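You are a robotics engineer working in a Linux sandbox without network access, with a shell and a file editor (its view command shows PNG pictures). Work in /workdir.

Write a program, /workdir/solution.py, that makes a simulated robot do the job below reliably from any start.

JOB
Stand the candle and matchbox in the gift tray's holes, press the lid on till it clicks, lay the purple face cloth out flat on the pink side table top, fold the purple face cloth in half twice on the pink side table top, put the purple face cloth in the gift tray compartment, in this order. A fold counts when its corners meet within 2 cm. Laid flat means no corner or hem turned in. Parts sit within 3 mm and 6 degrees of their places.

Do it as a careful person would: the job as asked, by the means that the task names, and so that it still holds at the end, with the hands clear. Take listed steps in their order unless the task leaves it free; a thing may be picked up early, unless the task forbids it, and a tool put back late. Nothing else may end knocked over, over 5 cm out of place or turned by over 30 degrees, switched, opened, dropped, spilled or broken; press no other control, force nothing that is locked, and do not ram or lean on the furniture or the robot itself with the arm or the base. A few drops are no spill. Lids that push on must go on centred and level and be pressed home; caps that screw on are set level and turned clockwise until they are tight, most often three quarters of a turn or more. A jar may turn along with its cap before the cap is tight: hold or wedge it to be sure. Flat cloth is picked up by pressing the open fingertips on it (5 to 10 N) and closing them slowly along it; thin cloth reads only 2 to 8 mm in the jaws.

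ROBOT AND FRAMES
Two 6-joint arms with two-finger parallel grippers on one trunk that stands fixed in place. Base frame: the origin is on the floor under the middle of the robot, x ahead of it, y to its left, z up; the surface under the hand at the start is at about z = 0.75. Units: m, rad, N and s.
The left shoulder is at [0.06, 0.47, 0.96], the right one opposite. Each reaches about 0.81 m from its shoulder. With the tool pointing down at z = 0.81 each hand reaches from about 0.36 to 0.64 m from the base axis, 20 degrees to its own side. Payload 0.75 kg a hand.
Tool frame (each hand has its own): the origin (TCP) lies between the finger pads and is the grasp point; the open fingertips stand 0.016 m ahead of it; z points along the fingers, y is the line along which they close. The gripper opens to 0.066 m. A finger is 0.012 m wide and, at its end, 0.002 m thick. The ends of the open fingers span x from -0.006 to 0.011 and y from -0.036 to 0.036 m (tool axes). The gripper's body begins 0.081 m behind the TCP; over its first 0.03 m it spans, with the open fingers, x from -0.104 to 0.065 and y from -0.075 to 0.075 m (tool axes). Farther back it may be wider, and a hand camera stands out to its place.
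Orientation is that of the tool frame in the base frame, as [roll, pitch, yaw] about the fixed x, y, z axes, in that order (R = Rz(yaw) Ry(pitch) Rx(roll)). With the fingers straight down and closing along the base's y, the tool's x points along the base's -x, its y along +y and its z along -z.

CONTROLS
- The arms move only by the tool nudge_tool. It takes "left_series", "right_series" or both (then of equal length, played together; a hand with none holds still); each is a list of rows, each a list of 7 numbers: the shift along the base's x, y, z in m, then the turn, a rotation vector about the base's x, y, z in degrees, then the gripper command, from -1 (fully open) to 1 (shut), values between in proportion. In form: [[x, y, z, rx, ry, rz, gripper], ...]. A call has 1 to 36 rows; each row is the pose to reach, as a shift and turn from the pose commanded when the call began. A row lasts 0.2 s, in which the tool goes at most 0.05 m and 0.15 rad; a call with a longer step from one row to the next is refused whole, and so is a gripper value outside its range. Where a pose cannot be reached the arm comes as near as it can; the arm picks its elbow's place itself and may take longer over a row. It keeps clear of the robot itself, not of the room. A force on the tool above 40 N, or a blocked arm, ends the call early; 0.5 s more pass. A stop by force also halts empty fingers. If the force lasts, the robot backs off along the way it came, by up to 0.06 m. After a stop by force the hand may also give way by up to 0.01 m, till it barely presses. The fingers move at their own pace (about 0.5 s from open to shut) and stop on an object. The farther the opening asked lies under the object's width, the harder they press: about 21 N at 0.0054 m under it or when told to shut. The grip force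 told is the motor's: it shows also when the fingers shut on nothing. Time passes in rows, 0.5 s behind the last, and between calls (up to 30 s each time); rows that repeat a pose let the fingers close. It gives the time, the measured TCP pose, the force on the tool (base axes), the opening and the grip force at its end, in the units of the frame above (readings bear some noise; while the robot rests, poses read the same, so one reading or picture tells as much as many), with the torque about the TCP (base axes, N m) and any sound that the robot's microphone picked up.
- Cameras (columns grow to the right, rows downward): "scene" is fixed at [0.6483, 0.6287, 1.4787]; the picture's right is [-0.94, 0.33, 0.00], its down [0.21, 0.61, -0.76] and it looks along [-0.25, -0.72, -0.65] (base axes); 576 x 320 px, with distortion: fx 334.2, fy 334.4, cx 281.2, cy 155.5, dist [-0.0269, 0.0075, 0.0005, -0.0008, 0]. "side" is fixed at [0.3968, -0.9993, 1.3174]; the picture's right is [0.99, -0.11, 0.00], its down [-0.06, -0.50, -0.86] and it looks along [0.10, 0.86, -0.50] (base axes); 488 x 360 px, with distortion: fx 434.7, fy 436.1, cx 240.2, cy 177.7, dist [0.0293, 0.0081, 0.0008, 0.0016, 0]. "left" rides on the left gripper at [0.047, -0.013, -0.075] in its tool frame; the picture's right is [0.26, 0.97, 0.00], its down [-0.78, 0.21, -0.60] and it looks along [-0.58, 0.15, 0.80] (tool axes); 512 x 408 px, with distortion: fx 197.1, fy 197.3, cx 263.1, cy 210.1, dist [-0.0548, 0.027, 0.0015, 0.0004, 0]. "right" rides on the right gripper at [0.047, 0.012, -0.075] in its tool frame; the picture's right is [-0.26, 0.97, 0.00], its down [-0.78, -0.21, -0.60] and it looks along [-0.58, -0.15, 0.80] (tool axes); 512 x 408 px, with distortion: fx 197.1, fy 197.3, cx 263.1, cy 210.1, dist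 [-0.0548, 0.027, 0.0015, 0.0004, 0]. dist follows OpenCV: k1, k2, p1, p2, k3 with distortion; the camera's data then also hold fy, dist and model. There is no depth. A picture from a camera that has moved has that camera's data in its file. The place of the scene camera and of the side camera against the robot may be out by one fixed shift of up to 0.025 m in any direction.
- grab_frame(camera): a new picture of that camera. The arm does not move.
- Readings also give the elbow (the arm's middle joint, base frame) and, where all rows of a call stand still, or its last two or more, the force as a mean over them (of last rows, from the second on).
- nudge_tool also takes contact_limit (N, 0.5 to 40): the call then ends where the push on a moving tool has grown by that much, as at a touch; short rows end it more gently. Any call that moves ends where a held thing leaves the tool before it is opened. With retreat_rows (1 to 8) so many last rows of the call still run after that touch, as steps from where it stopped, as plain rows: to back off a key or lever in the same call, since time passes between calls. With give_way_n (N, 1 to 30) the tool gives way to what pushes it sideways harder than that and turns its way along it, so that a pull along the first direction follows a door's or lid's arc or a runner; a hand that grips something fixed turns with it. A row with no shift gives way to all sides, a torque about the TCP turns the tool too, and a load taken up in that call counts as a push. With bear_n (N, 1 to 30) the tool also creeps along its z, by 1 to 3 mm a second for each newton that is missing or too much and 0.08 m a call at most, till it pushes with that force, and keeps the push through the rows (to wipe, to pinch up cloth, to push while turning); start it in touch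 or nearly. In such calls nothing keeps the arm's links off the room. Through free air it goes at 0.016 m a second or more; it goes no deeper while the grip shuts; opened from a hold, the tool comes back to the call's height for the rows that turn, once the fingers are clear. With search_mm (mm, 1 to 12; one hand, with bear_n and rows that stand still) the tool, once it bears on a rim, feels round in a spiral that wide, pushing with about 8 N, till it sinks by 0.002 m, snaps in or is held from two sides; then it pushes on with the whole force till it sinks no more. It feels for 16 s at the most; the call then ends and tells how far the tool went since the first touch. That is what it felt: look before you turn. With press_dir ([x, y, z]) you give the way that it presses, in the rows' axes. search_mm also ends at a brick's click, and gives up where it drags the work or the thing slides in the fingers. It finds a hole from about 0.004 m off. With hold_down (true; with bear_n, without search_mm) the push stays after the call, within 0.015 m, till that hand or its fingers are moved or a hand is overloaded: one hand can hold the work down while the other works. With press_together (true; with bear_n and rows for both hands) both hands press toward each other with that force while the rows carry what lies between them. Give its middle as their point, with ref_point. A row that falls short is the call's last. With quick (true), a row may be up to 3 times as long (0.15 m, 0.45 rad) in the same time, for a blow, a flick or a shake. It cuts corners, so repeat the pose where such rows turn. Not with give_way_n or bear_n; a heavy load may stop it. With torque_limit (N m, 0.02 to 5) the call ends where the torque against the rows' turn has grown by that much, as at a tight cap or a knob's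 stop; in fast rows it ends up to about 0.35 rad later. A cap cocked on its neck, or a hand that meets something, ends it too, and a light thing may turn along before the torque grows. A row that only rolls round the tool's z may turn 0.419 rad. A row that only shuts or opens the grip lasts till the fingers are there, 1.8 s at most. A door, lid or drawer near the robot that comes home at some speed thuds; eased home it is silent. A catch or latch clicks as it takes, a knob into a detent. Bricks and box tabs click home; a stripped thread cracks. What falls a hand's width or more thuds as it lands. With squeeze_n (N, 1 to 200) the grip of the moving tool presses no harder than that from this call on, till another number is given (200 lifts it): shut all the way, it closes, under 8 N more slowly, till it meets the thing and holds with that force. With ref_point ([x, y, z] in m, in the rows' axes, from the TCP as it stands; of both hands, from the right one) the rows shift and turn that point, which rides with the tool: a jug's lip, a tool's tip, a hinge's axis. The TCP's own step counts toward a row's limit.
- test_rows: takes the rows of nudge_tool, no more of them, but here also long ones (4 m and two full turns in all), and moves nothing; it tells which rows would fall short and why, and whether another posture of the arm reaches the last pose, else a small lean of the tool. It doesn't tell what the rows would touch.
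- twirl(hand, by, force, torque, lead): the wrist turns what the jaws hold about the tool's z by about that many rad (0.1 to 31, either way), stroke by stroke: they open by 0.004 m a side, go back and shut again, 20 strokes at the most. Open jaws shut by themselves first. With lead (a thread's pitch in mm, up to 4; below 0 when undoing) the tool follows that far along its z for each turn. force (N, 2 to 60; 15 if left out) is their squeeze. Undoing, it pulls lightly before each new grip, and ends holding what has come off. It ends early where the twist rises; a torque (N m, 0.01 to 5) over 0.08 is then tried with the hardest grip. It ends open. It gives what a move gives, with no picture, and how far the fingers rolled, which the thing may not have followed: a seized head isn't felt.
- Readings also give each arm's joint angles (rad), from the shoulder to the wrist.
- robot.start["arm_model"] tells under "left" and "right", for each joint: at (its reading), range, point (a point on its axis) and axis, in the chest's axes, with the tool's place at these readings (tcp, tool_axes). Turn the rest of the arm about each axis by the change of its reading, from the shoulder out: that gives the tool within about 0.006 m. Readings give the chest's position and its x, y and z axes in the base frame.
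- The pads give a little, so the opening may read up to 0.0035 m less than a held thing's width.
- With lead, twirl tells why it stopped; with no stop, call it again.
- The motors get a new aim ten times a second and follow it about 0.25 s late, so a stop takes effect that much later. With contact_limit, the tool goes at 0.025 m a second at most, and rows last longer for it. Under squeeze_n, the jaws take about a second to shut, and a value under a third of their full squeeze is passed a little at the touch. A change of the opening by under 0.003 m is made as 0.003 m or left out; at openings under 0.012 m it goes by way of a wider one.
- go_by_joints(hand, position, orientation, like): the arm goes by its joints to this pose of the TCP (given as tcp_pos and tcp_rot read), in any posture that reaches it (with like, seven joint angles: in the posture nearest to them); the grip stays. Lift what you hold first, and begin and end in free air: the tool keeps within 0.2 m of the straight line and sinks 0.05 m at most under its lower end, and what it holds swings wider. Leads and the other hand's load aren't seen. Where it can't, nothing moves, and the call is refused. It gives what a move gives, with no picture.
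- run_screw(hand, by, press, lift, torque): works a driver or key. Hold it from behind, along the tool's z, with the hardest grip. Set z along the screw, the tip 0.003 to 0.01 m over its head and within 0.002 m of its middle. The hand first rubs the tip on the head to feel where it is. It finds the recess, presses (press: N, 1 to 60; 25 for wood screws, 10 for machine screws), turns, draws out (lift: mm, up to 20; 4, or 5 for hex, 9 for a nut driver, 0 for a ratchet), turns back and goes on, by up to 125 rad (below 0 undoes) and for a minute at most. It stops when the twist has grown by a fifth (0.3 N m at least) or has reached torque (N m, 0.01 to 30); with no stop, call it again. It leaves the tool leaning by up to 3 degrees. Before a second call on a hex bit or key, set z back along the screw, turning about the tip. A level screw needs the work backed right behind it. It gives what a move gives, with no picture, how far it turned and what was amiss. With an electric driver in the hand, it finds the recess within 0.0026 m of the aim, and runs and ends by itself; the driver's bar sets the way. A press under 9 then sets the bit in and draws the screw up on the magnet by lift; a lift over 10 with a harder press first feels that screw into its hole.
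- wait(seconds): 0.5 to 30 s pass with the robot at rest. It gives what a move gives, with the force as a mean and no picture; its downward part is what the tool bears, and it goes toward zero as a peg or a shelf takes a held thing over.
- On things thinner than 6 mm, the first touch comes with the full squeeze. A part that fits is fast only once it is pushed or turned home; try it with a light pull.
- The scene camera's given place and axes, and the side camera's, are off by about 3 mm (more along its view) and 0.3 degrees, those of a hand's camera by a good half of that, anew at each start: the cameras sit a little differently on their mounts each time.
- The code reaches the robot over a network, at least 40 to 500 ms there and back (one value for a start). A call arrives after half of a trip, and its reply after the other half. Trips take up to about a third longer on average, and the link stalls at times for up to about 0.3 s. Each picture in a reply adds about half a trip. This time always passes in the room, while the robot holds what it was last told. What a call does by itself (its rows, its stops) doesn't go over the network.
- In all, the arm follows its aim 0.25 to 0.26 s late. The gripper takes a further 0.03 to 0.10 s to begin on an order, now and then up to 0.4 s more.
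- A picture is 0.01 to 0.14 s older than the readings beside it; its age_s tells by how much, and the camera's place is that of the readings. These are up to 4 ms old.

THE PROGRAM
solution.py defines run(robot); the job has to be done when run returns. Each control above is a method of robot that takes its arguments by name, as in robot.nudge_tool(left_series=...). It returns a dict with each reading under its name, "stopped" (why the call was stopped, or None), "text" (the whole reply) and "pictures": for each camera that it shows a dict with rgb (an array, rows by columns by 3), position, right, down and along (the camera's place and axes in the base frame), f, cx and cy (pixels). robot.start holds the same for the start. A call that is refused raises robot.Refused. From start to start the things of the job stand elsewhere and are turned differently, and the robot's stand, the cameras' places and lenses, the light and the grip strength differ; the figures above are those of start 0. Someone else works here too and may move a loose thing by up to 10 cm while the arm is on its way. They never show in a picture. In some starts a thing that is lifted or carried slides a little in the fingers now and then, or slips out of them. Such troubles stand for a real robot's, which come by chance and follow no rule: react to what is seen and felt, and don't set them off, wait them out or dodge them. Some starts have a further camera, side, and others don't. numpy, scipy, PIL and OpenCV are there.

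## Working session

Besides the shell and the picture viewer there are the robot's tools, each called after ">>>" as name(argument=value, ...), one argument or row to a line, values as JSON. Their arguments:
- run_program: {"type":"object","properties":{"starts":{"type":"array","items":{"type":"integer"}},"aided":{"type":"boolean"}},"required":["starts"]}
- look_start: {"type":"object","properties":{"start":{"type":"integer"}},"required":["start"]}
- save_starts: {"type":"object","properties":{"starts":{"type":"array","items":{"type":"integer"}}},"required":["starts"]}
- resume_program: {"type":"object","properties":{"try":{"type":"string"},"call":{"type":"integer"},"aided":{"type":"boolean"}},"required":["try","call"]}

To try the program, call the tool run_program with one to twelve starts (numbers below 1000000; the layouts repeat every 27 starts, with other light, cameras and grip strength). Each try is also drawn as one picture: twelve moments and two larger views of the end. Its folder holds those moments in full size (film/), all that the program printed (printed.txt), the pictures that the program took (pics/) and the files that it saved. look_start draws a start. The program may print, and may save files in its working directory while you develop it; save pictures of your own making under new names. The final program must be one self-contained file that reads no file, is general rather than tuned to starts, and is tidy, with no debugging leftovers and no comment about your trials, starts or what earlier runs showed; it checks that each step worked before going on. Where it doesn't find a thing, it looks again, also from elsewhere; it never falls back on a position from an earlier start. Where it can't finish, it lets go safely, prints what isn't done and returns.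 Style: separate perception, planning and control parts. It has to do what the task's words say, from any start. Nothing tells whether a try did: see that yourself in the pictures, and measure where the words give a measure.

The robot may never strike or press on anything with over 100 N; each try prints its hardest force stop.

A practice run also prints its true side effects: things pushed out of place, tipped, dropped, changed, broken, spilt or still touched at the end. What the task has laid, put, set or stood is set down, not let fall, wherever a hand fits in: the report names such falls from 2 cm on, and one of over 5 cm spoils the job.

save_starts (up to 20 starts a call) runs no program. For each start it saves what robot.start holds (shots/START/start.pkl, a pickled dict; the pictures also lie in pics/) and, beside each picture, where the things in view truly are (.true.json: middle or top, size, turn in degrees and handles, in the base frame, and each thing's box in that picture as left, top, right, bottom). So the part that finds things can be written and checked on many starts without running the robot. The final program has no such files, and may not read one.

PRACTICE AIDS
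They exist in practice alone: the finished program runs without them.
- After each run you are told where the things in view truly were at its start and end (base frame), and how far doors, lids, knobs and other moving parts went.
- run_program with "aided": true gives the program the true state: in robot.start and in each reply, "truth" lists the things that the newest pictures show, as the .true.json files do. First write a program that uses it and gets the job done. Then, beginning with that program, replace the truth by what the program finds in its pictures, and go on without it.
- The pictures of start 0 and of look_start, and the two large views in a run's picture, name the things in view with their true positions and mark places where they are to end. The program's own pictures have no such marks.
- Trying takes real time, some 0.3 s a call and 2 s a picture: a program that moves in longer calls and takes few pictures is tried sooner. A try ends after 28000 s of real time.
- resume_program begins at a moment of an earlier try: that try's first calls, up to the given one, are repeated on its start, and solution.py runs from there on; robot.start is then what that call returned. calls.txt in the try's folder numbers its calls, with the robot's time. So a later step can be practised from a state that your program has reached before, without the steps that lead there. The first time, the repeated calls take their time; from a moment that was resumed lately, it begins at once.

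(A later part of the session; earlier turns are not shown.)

```bash
cd /workdir && cat dev/src/22_parts.py dev/src/42_part_plan.py
```

```text
class Solid:
    """A convex part about its middle: its shape, the ways that it can rest and its colours."""

    name, size, corners, contrast, is_round = "", None, None, None, True

    def colours(self, view, plain):
        """Masks of the colour that gives the part away, and of all that it may show."""
        raise NotImplementedError

    def hull(self, view, pose):
        """The corners that make up the silhouette, in their order."""
        corners = carry(pose, self.corners)
        return corners[cv2.convexHull(view.project(corners).astype(np.float32), returnPoints=False)[:, 0]]

    def silhouette(self, view, pose):
        return view.region(self.hull(view, pose))

    def edges(self, view, pose):
        """Points, tangents and outward directions of edges, and which of them lie inside the silhouette."""
        hull = self.hull(view, pose)
        runs = np.roll(hull, -1, axis=0) - hull
        counts = np.maximum(1, np.linalg.norm(runs, axis=1) // 0.002).astype(int)
        shares = np.concatenate([(np.arange(count) + 0.5) / count for count in counts])[:, None]
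        hull, runs = np.repeat(hull, counts, axis=0), np.repeat(runs, counts, axis=0)
        points = hull + shares * runs
        return points, unit(runs), unit(points - pose[:3, 3]), np.zeros(len(points), bool)

    def lowest(self, pose):
        return carry(pose, self.corners)[:, 2].min()

    def standing(self):
        """The rotations in which it may stand, in steps."""
        return [turn(UP * yaw) for yaw in ([0] if self.is_round else np.radians(np.arange(0, 180, 12)))]

    def sunk(self, depth):
        """What shows of the part when its foot is that deep in a hole."""
        rest = copy(self)
        rest.corners = np.maximum(self.corners, [-1, -1, depth - self.size[2] / 2])
        return rest

    def resting(self, xy, rotation, height=0.0):
        """The pose in which the part, so turned, rests at a height over the table."""
        return frame(rotation, at_height(xy, height - self.lowest(frame(rotation))))


def circle(radius, z):
    return np.c_[radius * heading(np.linspace(0, 2 * np.pi, 72, endpoint=False)).T, np.full(72, z)]


class Candle(Solid):
    name, size, contrast = "candle", np.array([0.056, 0.056, 0.052]), (0.5, 1.0, 0.0, 0.0)
    corners = np.r_[circle(0.0276, -0.026), circle(0.028, 0.0127), circle(0.0261, 0.026)]
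    bore, wax_top = 0.0248, 0.0178

    def colours(self, view, plain):
        return view.wax, ~plain & ~view.card

    def edges(self, view, pose):
        """The silhouette, and the border of the wax as seen through the tin's mouth."""
        eye, levels = carry(invert(pose), view.pose[:3, 3]), (self.wax_top, self.size[2] / 2)
        rings = []
        for z, other in (levels, levels[::-1]):
            ring = circle(self.bore, z)
            through = eye + (ring - eye) * (other - eye[2]) / (z - eye[2])
            rings.append(ring[(np.hypot(*through[:, :2].T) < self.bore) & (eye[2] > levels[1])])
        ring = np.concatenate(rings)
        outwards = unit(ring * [1, 1, 0]) @ pose[:3, :3].T
        wax = carry(pose, ring), np.cross(pose[:3, 2], outwards), outwards, np.ones(len(ring), bool)
        return [np.concatenate(pair) for pair in zip(super().edges(view, pose), wax)]


class Lid(Solid):
    name, size, contrast = "lid", np.array([0.058, 0.058, 0.016]), (0.0, 1.0, 0.0, 0.0)
    corners = np.r_[circle(0.0284, -0.008), circle(0.0288, 0.0073)]

    def colours(self, view, plain):
        return view.gold, view.yellow & ~plain


class Matchbox(Solid):
    name, size, contrast = "matchbox", np.array([0.053, 0.015, 0.037]), (0.5, 0.5, 0.4, 0.0)
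    corners = np.r_[np.c_[rectangle([1, 1]), [-1] * 4], np.c_[rectangle([1, 1]), [1] * 4]] * size / 2
    is_round = False

    def colours(self, view, plain):
        return view.card, ~plain & ~view.gold & ~view.wax


CANDLE, MATCHBOX, LID = Candle(), Matchbox(), Lid()


class Sighting:
    """Evidence for one part in one view."""

    def __init__(self, view, solid, world):
        self.view, self.solid, self.world = view, solid, world
        plain = view.pink | view.purple | (view.yellow & ~view.gold & world.tray_mask(view, 0.002))
        self.marks, own = solid.colours(view, plain)
        self.votes = np.float32(np.where(own, 1, -1) * ~view.hidden)

    def slide(self, pose, reach):
        """Shift a pose, level, to where its silhouette best covers the part's colours. Also gives a score."""
        view = self.view
        outline = view.project(self.solid.hull(view, pose))
        middle = view.project(pose[:3, 3])
        scale = view.focal[0] / np.linalg.norm(pose[:3, 3] - view.pose[:3, 3])
        band, reach = int(0.003 * scale) + 2, int(reach * scale) + 1
        low = np.floor(outline.min(axis=0)) - band
        size = np.minimum(outline.max(axis=0) - low, 500).astype(int) + band + 2
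        inside = cv2.fillConvexPoly(np.zeros(size[::-1], np.uint8), np.int32(16 * (outline - low)), 1, shift=4) > 0
        kernel = np.float32(np.where(inside, 1, -1) * grown(inside, band))
        patch = cv2.warpAffine(self.votes, np.c_[np.eye(2), reach - low], tuple(map(int, size + 2 * reach)))
        _, score, _, best = cv2.minMaxLoc(cv2.matchTemplate(patch, kernel, cv2.TM_CCORR))
        place = view.ground(middle + best - reach, pose[2, 3] - TABLE_Z)[0]
        return frame(pose[:3, :3], place), score / np.abs(kernel).sum()

    def refine(self, pose, spread, radii=(5, 3, 2)):
        """Move the part's edges onto those of the picture; spread says how far its twist may go.

        Returns the pose and the share of its visible edges that lie on one.
        """
        view, start, prior = self.view, pose, np.diag(1 / np.square(spread))
        for radius in radii:
            edges = self.solid.edges(view, pose)
            points, tangents, outwards, inner = (values[view.sees(edges[0])] for values in edges)
            if len(points) < 12:
                return pose, 0.0
            normals = view.normals(points, tangents, outwards)
            pixels, found = view.find_edges(points, normals, radius, np.where(inner[:, None], WAX_EDGE, self.solid.contrast))
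            found &= np.where(inner, sample(view.wax, pixels - 2 * normals) > 0.5, sample(self.votes, pixels + 2.5 * normals) < 0)
            local = carry(invert(pose), points)
            for _ in range(3):
                points = carry(pose, local)
                errors = np.sum((view.project(points) - pixels) * normals, axis=1)
                slopes = view.slopes(points, normals)
                jacobian = np.c_[slopes, np.cross(points - pose[:3, 3], slopes)]
                weighted = jacobian.T * found * robust_weights(errors, 0.7 * radius) / 1.5 ** 2
                pull = weighted @ errors + prior @ twist_between(start, pose)
                pose = twisted(pose, -np.linalg.solve(weighted @ jacobian + prior, pull))
        return pose, np.mean(found & (np.abs(errors) < 1.2))


    def track(self, pose, reach, rise=1e-4, tilt=1e-4):
        """The part's pose if it is seen within reach of where it was, else None. It may also rise and tilt."""
        pose, score = self.slide(pose, reach)
        spin = 1e-4 if self.solid.is_round else 0.15
        pose, share = self.refine(pose, [0.005, 0.005, rise, tilt, tilt, spin], (6, 4, 3, 2))
        self.last = score, share
        return pose if score > 0.4 and share > 0.45 else None

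    def search(self):
        """The pose of the part if it stands anywhere in the picture, else None."""
        view, solid, world, best = self.view, self.solid, self.world, (0.55, None)
        for blob in blobs(self.marks & view.table & ~view.hidden, 12)[:8]:
            spot = view.ground(np.argwhere(blob).mean(axis=0)[::-1], 0.75 * solid.size[2])[0]
            if not world.is_cluttered(at_height(spot[None]))[0]:
                for rotation in solid.standing():
                    pose, score = self.slide(solid.resting(spot, rotation, world.floor(spot)), 0.025)
                    best = max(best, (score, pose), key=lambda option: option[0])
        return None if best[1] is None else self.track(best[1], 0.003)
@dataclass
class Fit:
    """Where a part goes in the tray: past a rim and down to a seat. The fingers take it depth below its top."""

    place: np.ndarray
    rim: float
    seat: float
    depth: float


CANDLE_TOP = TRAY_FLOOR + CANDLE.size[2]
FITS = {CANDLE: Fit(ROUND_HOLE, TRAY_HEIGHT, TRAY_FLOOR, 0.023),
        MATCHBOX: Fit(SLOT, TRAY_HEIGHT, TRAY_FLOOR, 0.012),
        LID: Fit(ROUND_HOLE, CANDLE_TOP, CANDLE_TOP - 0.012, 0.010)}


class PartWork:
    """Finds the candle, the matchbox and the lid, and fits them with the right hand."""

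    SIDE = "right"

    def __init__(self, hands):
        self.hands, self.world = hands, hands.world
        self.poses, self.seated, self.cloth = {}, set(), np.zeros((0, 3))
        self.held = None

    # ---- Looking

    def look_round(self, spot):
        """Look at a spot, and note the loose things there. Returns the parts that were seen."""
        view, seen = self.hands.look_at(self.SIDE, spot, 0.37), {}
        for solid in set(FITS) - self.seated:
            seen[solid] = Sighting(view, solid, self.world).search()
        seen = {solid: pose for solid, pose in seen.items() if pose is not None}
        self.poses.update(seen)
        self.cloth = max(self.cloth, cloth_points(view, self.world), key=len)
        return seen

    def find(self, solid):
        last = [at_height(self.poses[solid][:3, 3])] if solid in self.poses else []
        for spot in last + lookouts(self.world):
            if solid in self.look_round(spot):
                return self.poses[solid]
        raise Unfinished(f"the {solid.name} was not found standing on the table")

    def sight(self, solid, pose):
        """A close look at a part that is thought to be at a pose."""
        view = self.world.hand_view(self.SIDE, self.hands.picture(self.SIDE))
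        view.covered = grown(solid.silhouette(view, pose), 4)
        self.world.register([view])
        view.hidden &= ~shrunk(solid.silhouette(view, pose), 4) | view.dark
        return Sighting(view, solid, self.world)

    def check_hold(self, solid):
        """Measure anew how the part sits in the jaws. Tells whether it is still there."""
        pose = None
        if self.hands.holds(self.SIDE):
            sighting = self.sight(solid, self.world.tool(self.SIDE) @ self.held)
            pose = sighting.track(self.world.tool(self.SIDE) @ self.held, 0.006, 0.004, 0.04)
        if pose is not None:
            self.held = invert(self.world.tool(self.SIDE)) @ pose
        return self.hands.holds(self.SIDE)

    def obstacles(self, but):
        """Points on the tops of the things on the table, all but one part."""
        corners = rectangle(TRAY_HALF)
        wall = np.concatenate([np.linspace(a, b, 50) for a, b in zip(corners, np.roll(corners, 1, axis=0))])
        parts = [carry(pose, solid.corners) for solid, pose in self.poses.items() if solid is not but]
        return np.concatenate([carry(self.world.tray, np.c_[wall, np.full(len(wall), TRAY_HEIGHT)]), self.cloth] + parts)

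    # ---- Picking up

    def plan_grasp(self, solid, pose):
        """The hand's pose and the gap of its jaws that take a part with the least lean and the most room."""
        azimuth, depth = self.world.linkage[self.SIDE].azimuth(pose[:3, 3]), FITS[solid].depth
        if solid.is_round:
            options = [(azimuth + roll, FULL_OPENING, 0.0) for roll in np.radians(np.arange(-90, 91, 15))]
        else:
            along = bearing(pose[:, 0])
            options = [(azimuth + wrap(along - azimuth, np.pi), solid.size[1] + 0.016, 0.0),
                       (azimuth + wrap(along + np.pi / 2 - azimuth, np.pi), FULL_OPENING, 0.6)]
        pad, obstacles, grasps = pose[:3, 3] + UP * (solid.size[2] - depth) / 2, self.obstacles(solid), []
        for yaw, gap, cost in options:
            for lean in np.arange(0, 0.95, 0.03):
                rotation = leaning(upright(yaw), lean, yaw)
                hand = tip_pose(pad + rotation[:, 2] * depth / 2, rotation)
                if self.hands.reaches(self.SIDE, hand) and self.hands.reaches(self.SIDE, shifted(hand, UP * 0.03)):
                    points = hand_points(hand, gap)
                    crowding = max(0, 0.014 - room_over(points, obstacles)) / 0.007
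                    cost += lean + 0.1 * abs(yaw - azimuth) + crowding ** 2 + 3 * self.world.is_cluttered(points).any()
                    grasps.append((cost, hand, gap))
                    break
        if not grasps:
            raise Unfinished(f"the {solid.name} is out of reach")
        return min(grasps, key=lambda grasp: grasp[0])[1:]

    def back_off(self, distance=0.07):
        tool = self.world.tool(self.SIDE)
        self.hands.follow({self.SIDE: [shifted(tool, -distance * tool[:3, 2])]}, 0.015)

    def pick_up(self, solid):
        """Take a part, looking on the way whether it is still where it was. Tells whether it is held."""
        hands, side, pose = self.hands, self.SIDE, self.find(solid)
        grasp, hands.gap[side] = self.plan_grasp(solid, pose)
        clear = FITS[solid].depth + 0.012
        for back, reach in ((0.09, 0.025), (clear, 0.012), (0.0, 0.005)):
            goal = shifted(grasp, -back * grasp[:3, 2])
            if back > clear:
                hands.travel({side: goal})
            else:
                hands.settle({side: shifted(grasp, -clear * grasp[:3, 2])}, 0.002)
                hands.settle({side: goal}, 0.003, 1)
            seen = self.sight(solid, pose).track(pose, reach)
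            if seen is None:
                self.back_off()
                return False
            grasp, pose = (seen @ invert(pose)) @ grasp, seen
            self.poses[solid] = pose
        hands.settle({side: grasp}, 0.003, 2)
        width = solid.size[1] if hands.gap[side] < solid.size[0] else solid.size[0]
        hands.grip([side], 0, 3)
        if abs(self.world.opening[side] + 0.001 - width) > 0.004:
            self.release(width)
            return False
        seen = self.sight(solid, pose).track(pose, 0.005)
        self.held = invert(self.world.tool(side)) @ (pose if seen is None else seen)
        return True

    def release(self, width):
        self.hands.grip([self.SIDE], min(FULL_OPENING, width + 0.016), 3)
        self.back_off()

    # ---- Putting in

    def aligned(self, solid):
        """The rotation in which the held part goes in, with the least roll of the hand."""
        tool = self.world.tool(self.SIDE)
        yaw = self.world.linkage[self.SIDE].azimuth(self.world.in_tray(FITS[solid].place))
        yaw = bearing((tool @ self.held)[:, 0]) + yaw - yaw_of(tool)
        return turn(UP * (yaw if solid.is_round else yaw + wrap(bearing(self.world.tray[:, 1]) - yaw, np.pi)))

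    def carry_over(self, solid, goal):
        """Bring the held part to a pose, no higher than the things on its way need."""
        pose, obstacles = self.world.tool(self.SIDE) @ self.held, self.obstacles(solid)
        way = np.linspace(pose[:2, 3], goal[:2, 3], 40)
        passed = np.linalg.norm(obstacles[:, None, :2] - way, axis=2).min(axis=1) < 0.055
        rise = obstacles[passed, 2].max(initial=TABLE_Z + TRAY_HEIGHT) + 0.012 - solid.lowest(pose)
        height = self.world.tip(self.SIDE)[2] - TABLE_Z + rise
        return self.hands.travel({self.SIDE: goal @ invert(self.held)}, height, 0.02)

    def foot(self, solid):
        return solid.lowest(self.world.tool(self.SIDE) @ self.held) - TABLE_Z

    def put_in(self, solid):
        """Line the held part up over its place and lower it; if it meets the rim, lift it and aim anew."""
        hands, side, fit, rotation = self.hands, self.SIDE, FITS[solid], self.aligned(solid)

        def hand_at(height, offset=np.zeros(2)):
            return solid.resting(self.world.in_tray(fit.place + offset), rotation, height) @ invert(self.held)

        self.carry_over(solid, hand_at(fit.rim + 0.014) @ self.held)
        offsets = [0.0006 * k ** 0.7 * heading(2.4 * k) for k in range(12)]
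        for offset in offsets:
            if not self.check_hold(solid):
                return self.release(FULL_OPENING)
            hands.settle({side: hand_at(fit.rim + 0.006, offset)}, 0.001)
            if not self.check_hold(solid):
                return self.release(FULL_OPENING)
            hands.settle({side: hand_at(fit.rim + 0.003, offset)}, 0.0008, 4)
            hands.follow({side: [hand_at(fit.rim - 0.008, offset)]}, 0.003)
            if self.foot(solid) < fit.rim - 0.003:
                hands.shift([side], UP * min(0, fit.seat - self.foot(solid)), 0.004)
                hands.press([side], 5)
                if self.foot(solid) < fit.seat + 0.005:
                    return self.release(self.world.opening[side])
            hands.shift([side], UP * (fit.rim + 0.007 - self.foot(solid)), 0.006)
        self.set_aside(solid)

    def set_aside(self, solid):
        """Stand the held part back where it came from."""
        self.carry_over(solid, shifted(self.poses[solid], UP * 0.004))
        self.hands.press([self.SIDE], 4)
        self.release(self.world.opening[self.SIDE])

    def home(self, solid):
        fit = FITS[solid]
        return solid.resting(self.world.in_tray(fit.place), self.world.tray[:3, :3] @ turn(UP * np.pi / 2), fit.seat)

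    def is_seated(self, solid):
        shown = solid.sunk(0 if solid is LID else TRAY_HEIGHT - TRAY_FLOOR)
        view = self.hands.look_at(self.SIDE, self.home(solid)[:3, 3], 0.22, lean=0.3)
        pose, score = Sighting(view, shown, self.world).slide(self.home(solid), 0.008)
        self.dev = score, pose[:3, 3] - self.home(solid)[:3, 3]
        return score > 0.4 and np.linalg.norm(pose[:3, 3] - self.home(solid)[:3, 3]) < 0.004

    def fit(self, solid):
        for _ in range(6):
            if self.pick_up(solid):
                self.put_in(solid)
                if self.is_seated(solid):
                    self.seated.add(solid)
                    self.poses[solid] = self.home(solid)
                    return
        raise Unfinished(f"the {solid.name} is not in its place")

    def press_lid(self):
        """Press the shut fingers on the middle of the lid, harder each time, until it clicks."""
        hands, side = self.hands, self.SIDE
        hands.grip([side], 0)
        for force in (18, 25, 32, 36):
            if "snap" in hands.heard:
                return
            top = hands.posture(side, self.world.in_tray(ROUND_HOLE, CANDLE_TOP + 0.006))
            hands.settle({side: shifted(top, UP * 0.02)})
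            self.sight(LID, self.poses[LID])
            hands.settle({side: hands.posture(side, self.world.in_tray(ROUND_HOLE, CANDLE_TOP + 0.006))})
            hands.press([side], force, 2.0)
            self.back_off(0.04)
        if "snap" not in hands.heard:
            raise Unfinished("the lid did not click")
```

```bash
cd /workdir && sed -n 128,182p dev/src/20_view.py; cat dev/src/30_control.py dev/src/40_start.py dev/src/24_cloth.py
```

```text
def robust_weights(errors, scale):
    return 1 / (1 + (errors / scale) ** 2) ** 2


def finger_outlines(opening):
    return [FINGER_OUTLINE * [1, sign, 1] + [0, sign * opening / 2, 0] for sign in (1, -1)]


def finger_mask(view, mount, opening):
    """Pixels that the hand's own fingers may cover."""
    pose, view.pose = view.pose, mount
    mask = np.zeros(view.hidden.shape, np.uint8)
    for outline in finger_outlines(opening):
        outer, inner, outer_back, inner_back = view.project(outline)
        far = [outer + 900 * unit(outer_back - outer), inner + 900 * unit(inner_back - inner)]
        cv2.fillPoly(mask, [np.round([inner, outer] + far).astype(np.int32)], 1)
    view.pose = pose
    below = np.arange(len(mask))[:, None] > outer[1] - 12
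    return grown((mask > 0) | (view.dark & below & grown(mask, 40)), 3)


def fit_mount(picture, mount, opening):
    """The camera's pose in the tool frame, corrected by where it sees the fingers."""
    view = View(picture)
    points, tangents, outwards = [], [], []
    for outline in finger_outlines(opening):
        for a, b, count in ((0, 2, 12), (0, 1, 4), (1, 3, 12)):
            points += list(outline[a] + np.linspace(0.2, 0.75, count)[:, None] * (outline[b] - outline[a]))
            tangents += [outline[b] - outline[a]] * count
        outwards += list(points[len(outwards):] - outline.mean(axis=0))
    points, tangents, outwards = np.array(points), np.array(tangents), np.array(outwards)
    view.colour[2] = 2 * np.exp(view.colour[2])
    shift = np.zeros(3)
    for radius in (14, 14, 7, 3, 2):
        view.pose = shifted(mount, shift)
        normals = view.normals(points, tangents, outwards)
        edges, found = view.find_edges(points, normals, radius, FINGER_EDGE)
        for _ in range(3):
            view.pose = shifted(mount, shift)
            errors = np.sum((view.project(points) - edges) * normals, axis=1)
            slopes = -view.slopes(points, normals)
            weighted = slopes.T * found * robust_weights(errors, radius / 1.5)
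            prior = np.eye(3) / 0.002 ** 2
            shift = shift - np.linalg.solve(weighted @ slopes + prior, weighted @ errors + prior @ shift)
    return shifted(mount, shift)


def find_rectangle(views, inside, half, height, yaws):
    """Rough x, y and yaw of a rectangle from masks of its colour in several views."""
    cell = 0.008
    xs, ys = np.arange(-0.1, 1.3, cell), np.arange(-1.1, 1.1, cell)
    grid = at_height(np.stack(np.meshgrid(xs, ys, indexing="ij"), axis=-1), height)
    votes = np.zeros(grid.shape[:2], np.float32)
# ======================================================================================
# Control
# ======================================================================================

def in_steps(tracks, shift, angle):
    """Lists of poses, filled in alike so that no step is longer than a shift or an angle."""
    filled = [track[:1] for track in tracks]
    for legs in zip(*(zip(track, track[1:]) for track in tracks)):
        twists = np.array([twist_between(*leg) for leg in legs])
        count = int((np.linalg.norm(twists.reshape(-1, 2, 3), axis=2) / [shift, angle]).max()) + 1
        for poses, (start, _), twist in zip(filled, legs, twists):
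            poses += [twisted(start, twist * (k + 1) / count) for k in range(count)]
    return filled


class Hands:
    """Moves the arms to corrected poses, takes pictures and keeps the world up to date."""

    LONGEST = 0.59
    FRICTION = np.array([3.5, 13, 9.5, 3.5, 5, 6.5]) / 1000

    def __init__(self, robot, world):
        self.robot, self.world, self.heard = robot, world, ""
        self.gap = {side: FULL_OPENING for side in SIDES}
        self.lag = {side: np.zeros(6) for side in SIDES}

    def posture(self, side, tip, rotation=None, spare=np.zeros(3)):
        """A pose with the fingertips at tip, leaning away from a rotation no more than the arm's reach needs.

        From there the hand can go on by the shift spare.
        """
        azimuth = self.world.linkage[side].azimuth(tip)
        rotation = upright(azimuth) if rotation is None else rotation
        for lean in np.arange(0, 0.91, 0.02):
            pose = tip_pose(tip, leaning(rotation, lean, azimuth))
            if self.reaches(side, pose) and self.reaches(side, shifted(pose, spare)):
                break
        return pose

    def reaches(self, side, pose):
        return self.world.linkage[side].stretch(pose) < self.LONGEST

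    def _nudge(self, series, **options):
        reply = self.robot.nudge_tool(**{side + "_series": rows for side, rows in series.items()}, **options)
        self.world.take_readings(reply)
        self.heard += str(reply.get("heard", ""))
        if reply["stopped"] or "bear_n" in options:
            self.lag.update({side: np.zeros(6) for side in series})
        return reply

    def _row(self, side, twist=np.zeros(6)):
        grip = np.clip(1 - 2 * self.gap[side] / FULL_OPENING, -1, 1)
        return [float(value) for value in np.r_[twist[:3], np.degrees(twist[3:]), grip]]

    def _aims(self, side, poses):
        """What to command for each pose: its reading, led by the lag that friction gives each joint."""
        linkage, lag = self.world.linkage[side], self.lag[side]
        angles = last = linkage.inverse(poses[0], self.world.angles[side])
        aims = []
        for pose in poses:
            reading, angles = self.world.reading_for(side, pose, angles)
            moved = np.abs(angles - last) > 0.001
            lag, last = np.where(moved, np.sign(angles - last) * self.FRICTION, lag), np.where(moved, angles, last)
            aims.append(twisted(reading, linkage.forward(angles)[1] @ lag))
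        self.lag[side] = lag
        return aims

    def follow(self, paths, pace=0.035, **options):
        """Take the hands together through their lists of poses. Tells whether nothing stopped them."""
        sides = list(paths)
        tracks = in_steps([[self.world.tool(side)] + list(paths[side]) for side in sides], pace, 0.12)
        aims = in_steps([self._aims(side, track[:23]) for side, track in zip(sides, tracks)], 0.049, 0.147)
        series = {side: [self._row(side, twist_between(track[0], pose)) for pose in track[1:37]]
                  for side, track in zip(sides, aims)}
        if self._nudge(series, **options)["stopped"]:
            return False
        return len(tracks[0]) <= 23 or self.follow({side: track[23:] for side, track in zip(sides, tracks)}, pace, **options)

    def miss(self, side, pose):
        """How far the hand is from a pose, with a turn counted as the shift it makes 4 cm away."""
        twist = twist_between(self.world.tool(side), pose)
        return np.hypot(np.linalg.norm(twist[:3]), 0.04 * np.linalg.norm(twist[3:]))

    def settle(self, goals, within=0.0015, tries=3):
        """Move to poses, and correct for what the soft joints fall short."""
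        for _ in range(tries):
            paths = {side: [pose] for side, pose in goals.items() if self.miss(side, pose) > within}
            if not paths or not self.follow(paths, 0.02):
                break

    def route(self, side, goal, height):
        """Poses that lead up to a height over the table, across, and down to a goal."""
        linkage, now = self.world.linkage[side], self.world.tool(side)
        ends = [shifted(pose, UP * max(0, TABLE_Z + height - carry(pose, FINGERTIP)[2])) for pose in (now, goal)]
        tips = [carry(pose, FINGERTIP) for pose in ends]
        rolls = [wrap(yaw_of(pose) - linkage.azimuth(tip)) for pose, tip in zip(ends, tips)]
        middle = np.mean(tips, axis=0)
        halfway = frame(turn(UP * (np.mean(rolls) - rolls[0] + linkage.azimuth(middle) - linkage.azimuth(tips[0])))
                        @ now[:3, :3], np.mean(ends, axis=0)[:3, 3])
        way = ends[:1] + [halfway] * int(abs(rolls[1] - rolls[0]) > 2) + ends[1:]
        return [self.within_reach(side, pose) for pose in way] + [goal]

    def within_reach(self, side, pose):
        linkage = self.world.linkage[side]
        excess = max(0, linkage.stretch(pose) - self.LONGEST - 0.005)
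        return shifted(pose, -1.1 * excess * np.r_[heading(linkage.azimuth(pose[:3, 3])), 0])

    def travel(self, goals, height=0.11, pace=0.04):
        routes = {side: self.route(side, goal, height) for side, goal in goals.items()}
        longest = max(map(len, routes.values()))
        return self.follow({side: way[:1] * (longest - len(way)) + way for side, way in routes.items()}, pace)

    def shift(self, sides, shift, pace=0.02):
        return self.follow({side: [self.within_reach(side, shifted(self.world.tool(side), shift))] for side in sides}, pace)

    def grip(self, sides, gap, rows=1, drift=None, **options):
        """Bring the jaws to a gap, in as many equal steps as rows, while each hand drifts by a shift."""
        series, start = {side: [] for side in sides}, dict(self.gap)
        for share in np.linspace(0, 1, rows + 1)[1:]:
            for side in sides:
                self.gap[side] = start[side] + share * (gap - start[side])
                series[side].append(self._row(side, share * np.r_[drift[side] if drift else np.zeros(3), 0, 0, 0]))
        return self._nudge(series, **options)

    def press(self, sides, force, seconds=1.0, **options):
        """Creep straight down and bear on what is there."""
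        series = {side: [self._row(side)] * int(np.ceil(seconds / 0.2)) for side in sides}
        return self._nudge(series, bear_n=force, press_dir=[0, 0, -1], **options)

    def touch(self, poses, force):
        """Come down gently to poses just over a surface, and bear on it."""
        self.follow({side: [shifted(pose, UP * rise) for rise in (0.025, 0.012, 0)] for side, pose in poses.items()}, 0.012)
        self.press(list(poses), force, 0.8)

    def slide_jaws(self, still, gap, force):
        """Shut or open the jaws while they bear down, so that the finger that lies a given way stays put."""
        drift = {side: np.r_[way * 0.6 * (self.gap[side] - gap), 0] for side, way in still.items()}
        self.grip(list(still), gap, 4, drift, bear_n=force, press_dir=[0, 0, -1])
        self.grip(list(still), gap)

    def drag(self, side, twist, force):
        """Shift and turn a hand while it bears down."""
        count = int(np.linalg.norm(twist * [1, 1, 1, 0.2, 0.2, 0.2]) / 0.012) + 2
        rows = [self._row(side, share * twist) for share in np.linspace(0, 1, count)[1:]]
        self._nudge({side: rows}, bear_n=force, press_dir=[0, 0, -1])

    def holds(self, side):
        return self.world.opening[side] > self.gap[side] + 0.0012

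    def viewpoint(self, side, target, distance, lean=0.0):
        """A hand pose whose camera has a point in the clear part of its picture."""
        mount = self.world.mount[side]
        spot = carry(mount, distance * unit(np.array([0.0, -0.55, 1.0])))
        yaw = self.world.linkage[side].azimuth(target)
        for lean in np.arange(lean, 1.0, 0.04):
            rotation = hand_pose(target, yaw, lean)[:3, :3]
            pose = frame(rotation, target - rotation @ spot)
            if self.reaches(side, pose):
                break
        return pose

    def picture(self, camera):
        return self.robot.grab_frame(camera=camera)["pictures"][camera]

    def look(self, side):
        """Take a picture with a hand's camera and calibrate the arm by it."""
        view = self.world.hand_view(side, self.picture(side))
        self.world.register([view])
        return view

    def look_at(self, side, target, distance, lean=0.0):
        self.travel({side: self.viewpoint(side, target, distance, lean)})
        return self.look(side)

# ======================================================================================
# Planning
# ======================================================================================

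def take_stock(hands):
    """Find the table and the tray, and calibrate both arms by them."""
    world, pictures = hands.world, hands.robot.start["pictures"]
    for attempt in range(4):
        first = [world.hand_view(side, pictures[side]) for side in SIDES]
        views = [View(pictures["scene"])] + first
        if world.find_table(views) and world.find_tray(views):
            hands.travel({"left": hands.viewpoint("left", world.in_tray([0, 0.12]), 0.33),
                          "right": hands.viewpoint("right", world.in_tray([0, -0.2]), 0.4)})
            second = [world.hand_view(side, hands.picture(side)) for side in SIDES]
            if world.calibrate(first + second):
                for view in second:
                    world.register([view])
                if world.orient_tray(second[1]):
                    return
        hands.travel({side: hands.posture(side, at_height([0.35 + 0.04 * attempt, sign * (0.4 - 0.06 * attempt)], 0.3))
                      for side, sign in zip(SIDES, (1, -1))}, 0.2)
        pictures = {camera: hands.picture(camera) for camera in ("scene",) + SIDES}
    raise Unfinished("the tray was not found")


def lookouts(world):
    """Points to look at, one after another, so as to see all of the table that the right hand works on."""
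    spots = [(-0.1, -0.36), (0.07, -0.13), (0.09, -0.42), (-0.1, -0.1), (-0.15, -0.5), (0.0, 0.1)]
    return list(carry(world.table, np.c_[spots, np.zeros(len(spots))]))
def cloth_points(view, world):
    """Points all over the cloth, as far as a view shows it, at the height of a heap."""
    for blob in blobs(shrunk(view.purple & view.table & ~view.hidden, 1), 250):
        points = view.ground(np.argwhere(blob)[:, ::-1], 0.01)
        cells = np.unique(np.round(points[~world.is_cluttered(points), :2] / 0.008), axis=0)
        if len(cells) > 60:
            return at_height(0.008 * cells, 0.025)
    return np.zeros((0, 3))


@dataclass
class Corner:
    """A corner of the cloth's outline, with the straight runs that leave it."""

    point: np.ndarray
    runs: np.ndarray
    doubt: float

    @property
    def inward(self):
        return unit(unit(self.runs).sum(axis=0))


def layer_heights(layers):
    """The heights between which the edges of a stack of cloth lie."""
    return np.unique([CLOTH_THICKNESS, 0.006 * layers - 0.002])


class Outline:
    """The cloth as seen from above, put together from views."""

    CELL, REACH = 0.001, 0.33

    def __init__(self, views, near, heights=(CLOTH_THICKNESS,)):
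        self.origin = np.asarray(near)[:2] - self.REACH
        span = np.arange(0, 2 * self.REACH, self.CELL)
        grid = self.origin + np.stack(np.meshgrid(span, span), axis=-1)
        cover, self.light = np.full((2,) + grid.shape[:2], 2.0)
        for view, height in product(views, heights):
            uv = view.project(at_height(grid, height))
            seen = sample(view.hidden | shrunk(view.dark & ~view.purple & view.table, 2), uv, outside=1) == 0
            cover = np.where(seen, np.minimum(cover, sample(view.purple, uv)), cover)
            self.light = np.where(seen, sample(view.colour[2], uv), self.light)
        found = blobs(grown(shrunk((cover > 0.5) & (cover < 2), 1), 1), 400)
        self.area, self.corners, self.whole = 0.0, [], False
        self.points, self.cut = np.zeros((0, 2)), np.zeros(0, bool)
        if not found:
            return
        contour = max(cv2.findContours(np.uint8(found[0]), cv2.RETR_EXTERNAL, cv2.CHAIN_APPROX_NONE)[0], key=len)
        self.area = cv2.contourArea(contour) * self.CELL ** 2
        ring = np.r_[contour[:, 0], contour[:1, 0]].astype(float)
        way = np.r_[0, np.cumsum(np.linalg.norm(np.diff(ring, axis=0), axis=1))]
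        ring = np.transpose([np.interp(np.arange(0, way[-1]), way, values) for values in ring.T])
        self.cut = sample(grown(cover == 2, 4), ring, outside=1) > 0
        self.whole = self.cut.mean() < 0.02
        self.points = self.origin + self.CELL * gaussian_filter1d(ring, 1.0, axis=0, mode="wrap")
        self.middle = self.origin + self.CELL * np.argwhere(found[0]).mean(axis=0)[::-1]
        self.corners = sorted(self._find_corners(), key=lambda corner: corner.doubt)

    def corner_near(self, point, within):
        near = [corner for corner in self.corners if np.linalg.norm(corner.point - point) < within]
        return min(near, key=lambda corner: np.linalg.norm(corner.point - point), default=None)

    def edge_points(self, spacing=30):
        """Evenly spaced points of the outline, as blunt corners."""
        for index in range(0, len(self.points), spacing):
            along = self.points[(index + 15) % len(self.points)] - self.points[index - 15]
            inward = -left_of(along)
            if not self.cut[index] and np.linalg.norm(along) > 0.025:
                yield Corner(self.points[index], 0.01 * (inward + np.outer([1, -1], unit(along))), None)

    def edge_shift(self, ends, way):
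        """How far along a way the outline's edge now lies from the line between two points."""
        along = (self.points - ends[0]) @ (ends[1] - ends[0]) / np.sum((ends[1] - ends[0]) ** 2)
        across = (self.points - ends[0] - np.outer(along, ends[1] - ends[0])) @ way
        close = (np.abs(along - 0.5) < 0.42) & (np.abs(across) < 0.03) & ~self.cut
        return np.median(across[close]) if close.sum() > 20 else 0.0

    def box(self):
        """Corners of the rectangle that the outline's straight parts lie on, counter-clockwise."""
        corners = cv2.boxPoints(cv2.minAreaRect(np.float32(self.points))).astype(float)
        corners = corners[np.argsort(np.arctan2(*(corners - corners.mean(axis=0)).T[::-1]))]
        for _ in range(2):
            lines = []
            for a, b in zip(corners, np.roll(corners, -1, axis=0)):
                along, across = (self.points - a) @ (b - a) / np.sum((b - a) ** 2), (self.points - a) @ left_of(b - a)
                close = (np.abs(along - 0.5) < 0.42) & (across < 0.03)
                slope, offset = np.polyfit(along[close], across[close], 1) if close.sum() > 20 else (0, 0)
                lines.append((a + offset * left_of(b - a), b - a + slope * left_of(b - a)))
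            corners = np.array([crossing(*lines[k - 1], *lines[k]) for k in range(4)])
        return corners

    def misfit(self, corners):
        """The greatest distance between the outline and a polygon, either way."""
        polygon = np.concatenate([np.linspace(a, b, 100) for a, b in zip(corners, np.roll(corners, -1, axis=0))])
        distances = np.linalg.norm(polygon[:, None] - self.points[::2], axis=2)
        return max(distances.min(axis=0).max(), distances.min(axis=1).max())

    def _find_corners(self):
        ahead, behind = (unit(np.roll(self.points, step, axis=0) - self.points) for step in (-16, 16))
        convex = ahead[:, 0] * behind[:, 1] < ahead[:, 1] * behind[:, 0]
        sharpness = np.where(convex, np.sum(ahead * behind, axis=1), -1)
        peaks = (sharpness > -0.65) & (sharpness == maximum_filter1d(sharpness, 25, mode="wrap"))
        for index in np.flatnonzero(peaks):
            points, cut = np.roll(self.points, -index, axis=0), np.roll(self.cut, -index)
            if not cut[np.arange(-15, 15)].any():
                yield self._corner(points, cut)

    def _corner(self, points, cut):
        """The corner at the first point of an outline, and how much it differs from a cloth's own."""
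        lines, bends = [], []
        for side in (points, points[::-1]):
            middle = side[6:34].mean(axis=0)
            _, spread, axes = np.linalg.svd(side[6:34] - middle)
            lines.append((middle, axes[0] * np.sign(axes[0] @ (middle - points[0]))))
            bends.append(spread[1] / np.sqrt(28))
        (first, along), (second, other) = lines
        point = crossing(first, along, second, other)
        blunt = np.linalg.norm(points - point, axis=1).min()
        point = point if blunt < 0.006 else points[0]
        runs = []
        for side, (middle, direction) in zip((points, points[::-1]), lines):
            offsets = side[6:300] - point
            astray = np.abs(offsets @ left_of(direction)) > 0.003 + 0.12 * (offsets @ direction)
            runs.append(direction * max(0.01, offsets[np.argmax(np.r_[astray[1:], True])] @ direction))
        inside = point + np.mgrid[0.006:0.04:0.002, 0.006:0.04:0.002].reshape(2, -1).T @ [along, other]
        shading = np.std(sample(self.light, (inside - self.origin) / self.CELL))
        skew = abs(np.arcsin(along @ other))
        doubt = skew / 0.2 + blunt / 0.003 + sum(bends) / 0.001 + shading / 0.08
        corner = Corner(point, np.array(runs), doubt)
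        corner.features = [np.arcsin(along @ other), blunt, *bends, shading, *np.linalg.norm(runs, axis=1)]
        return corner
```

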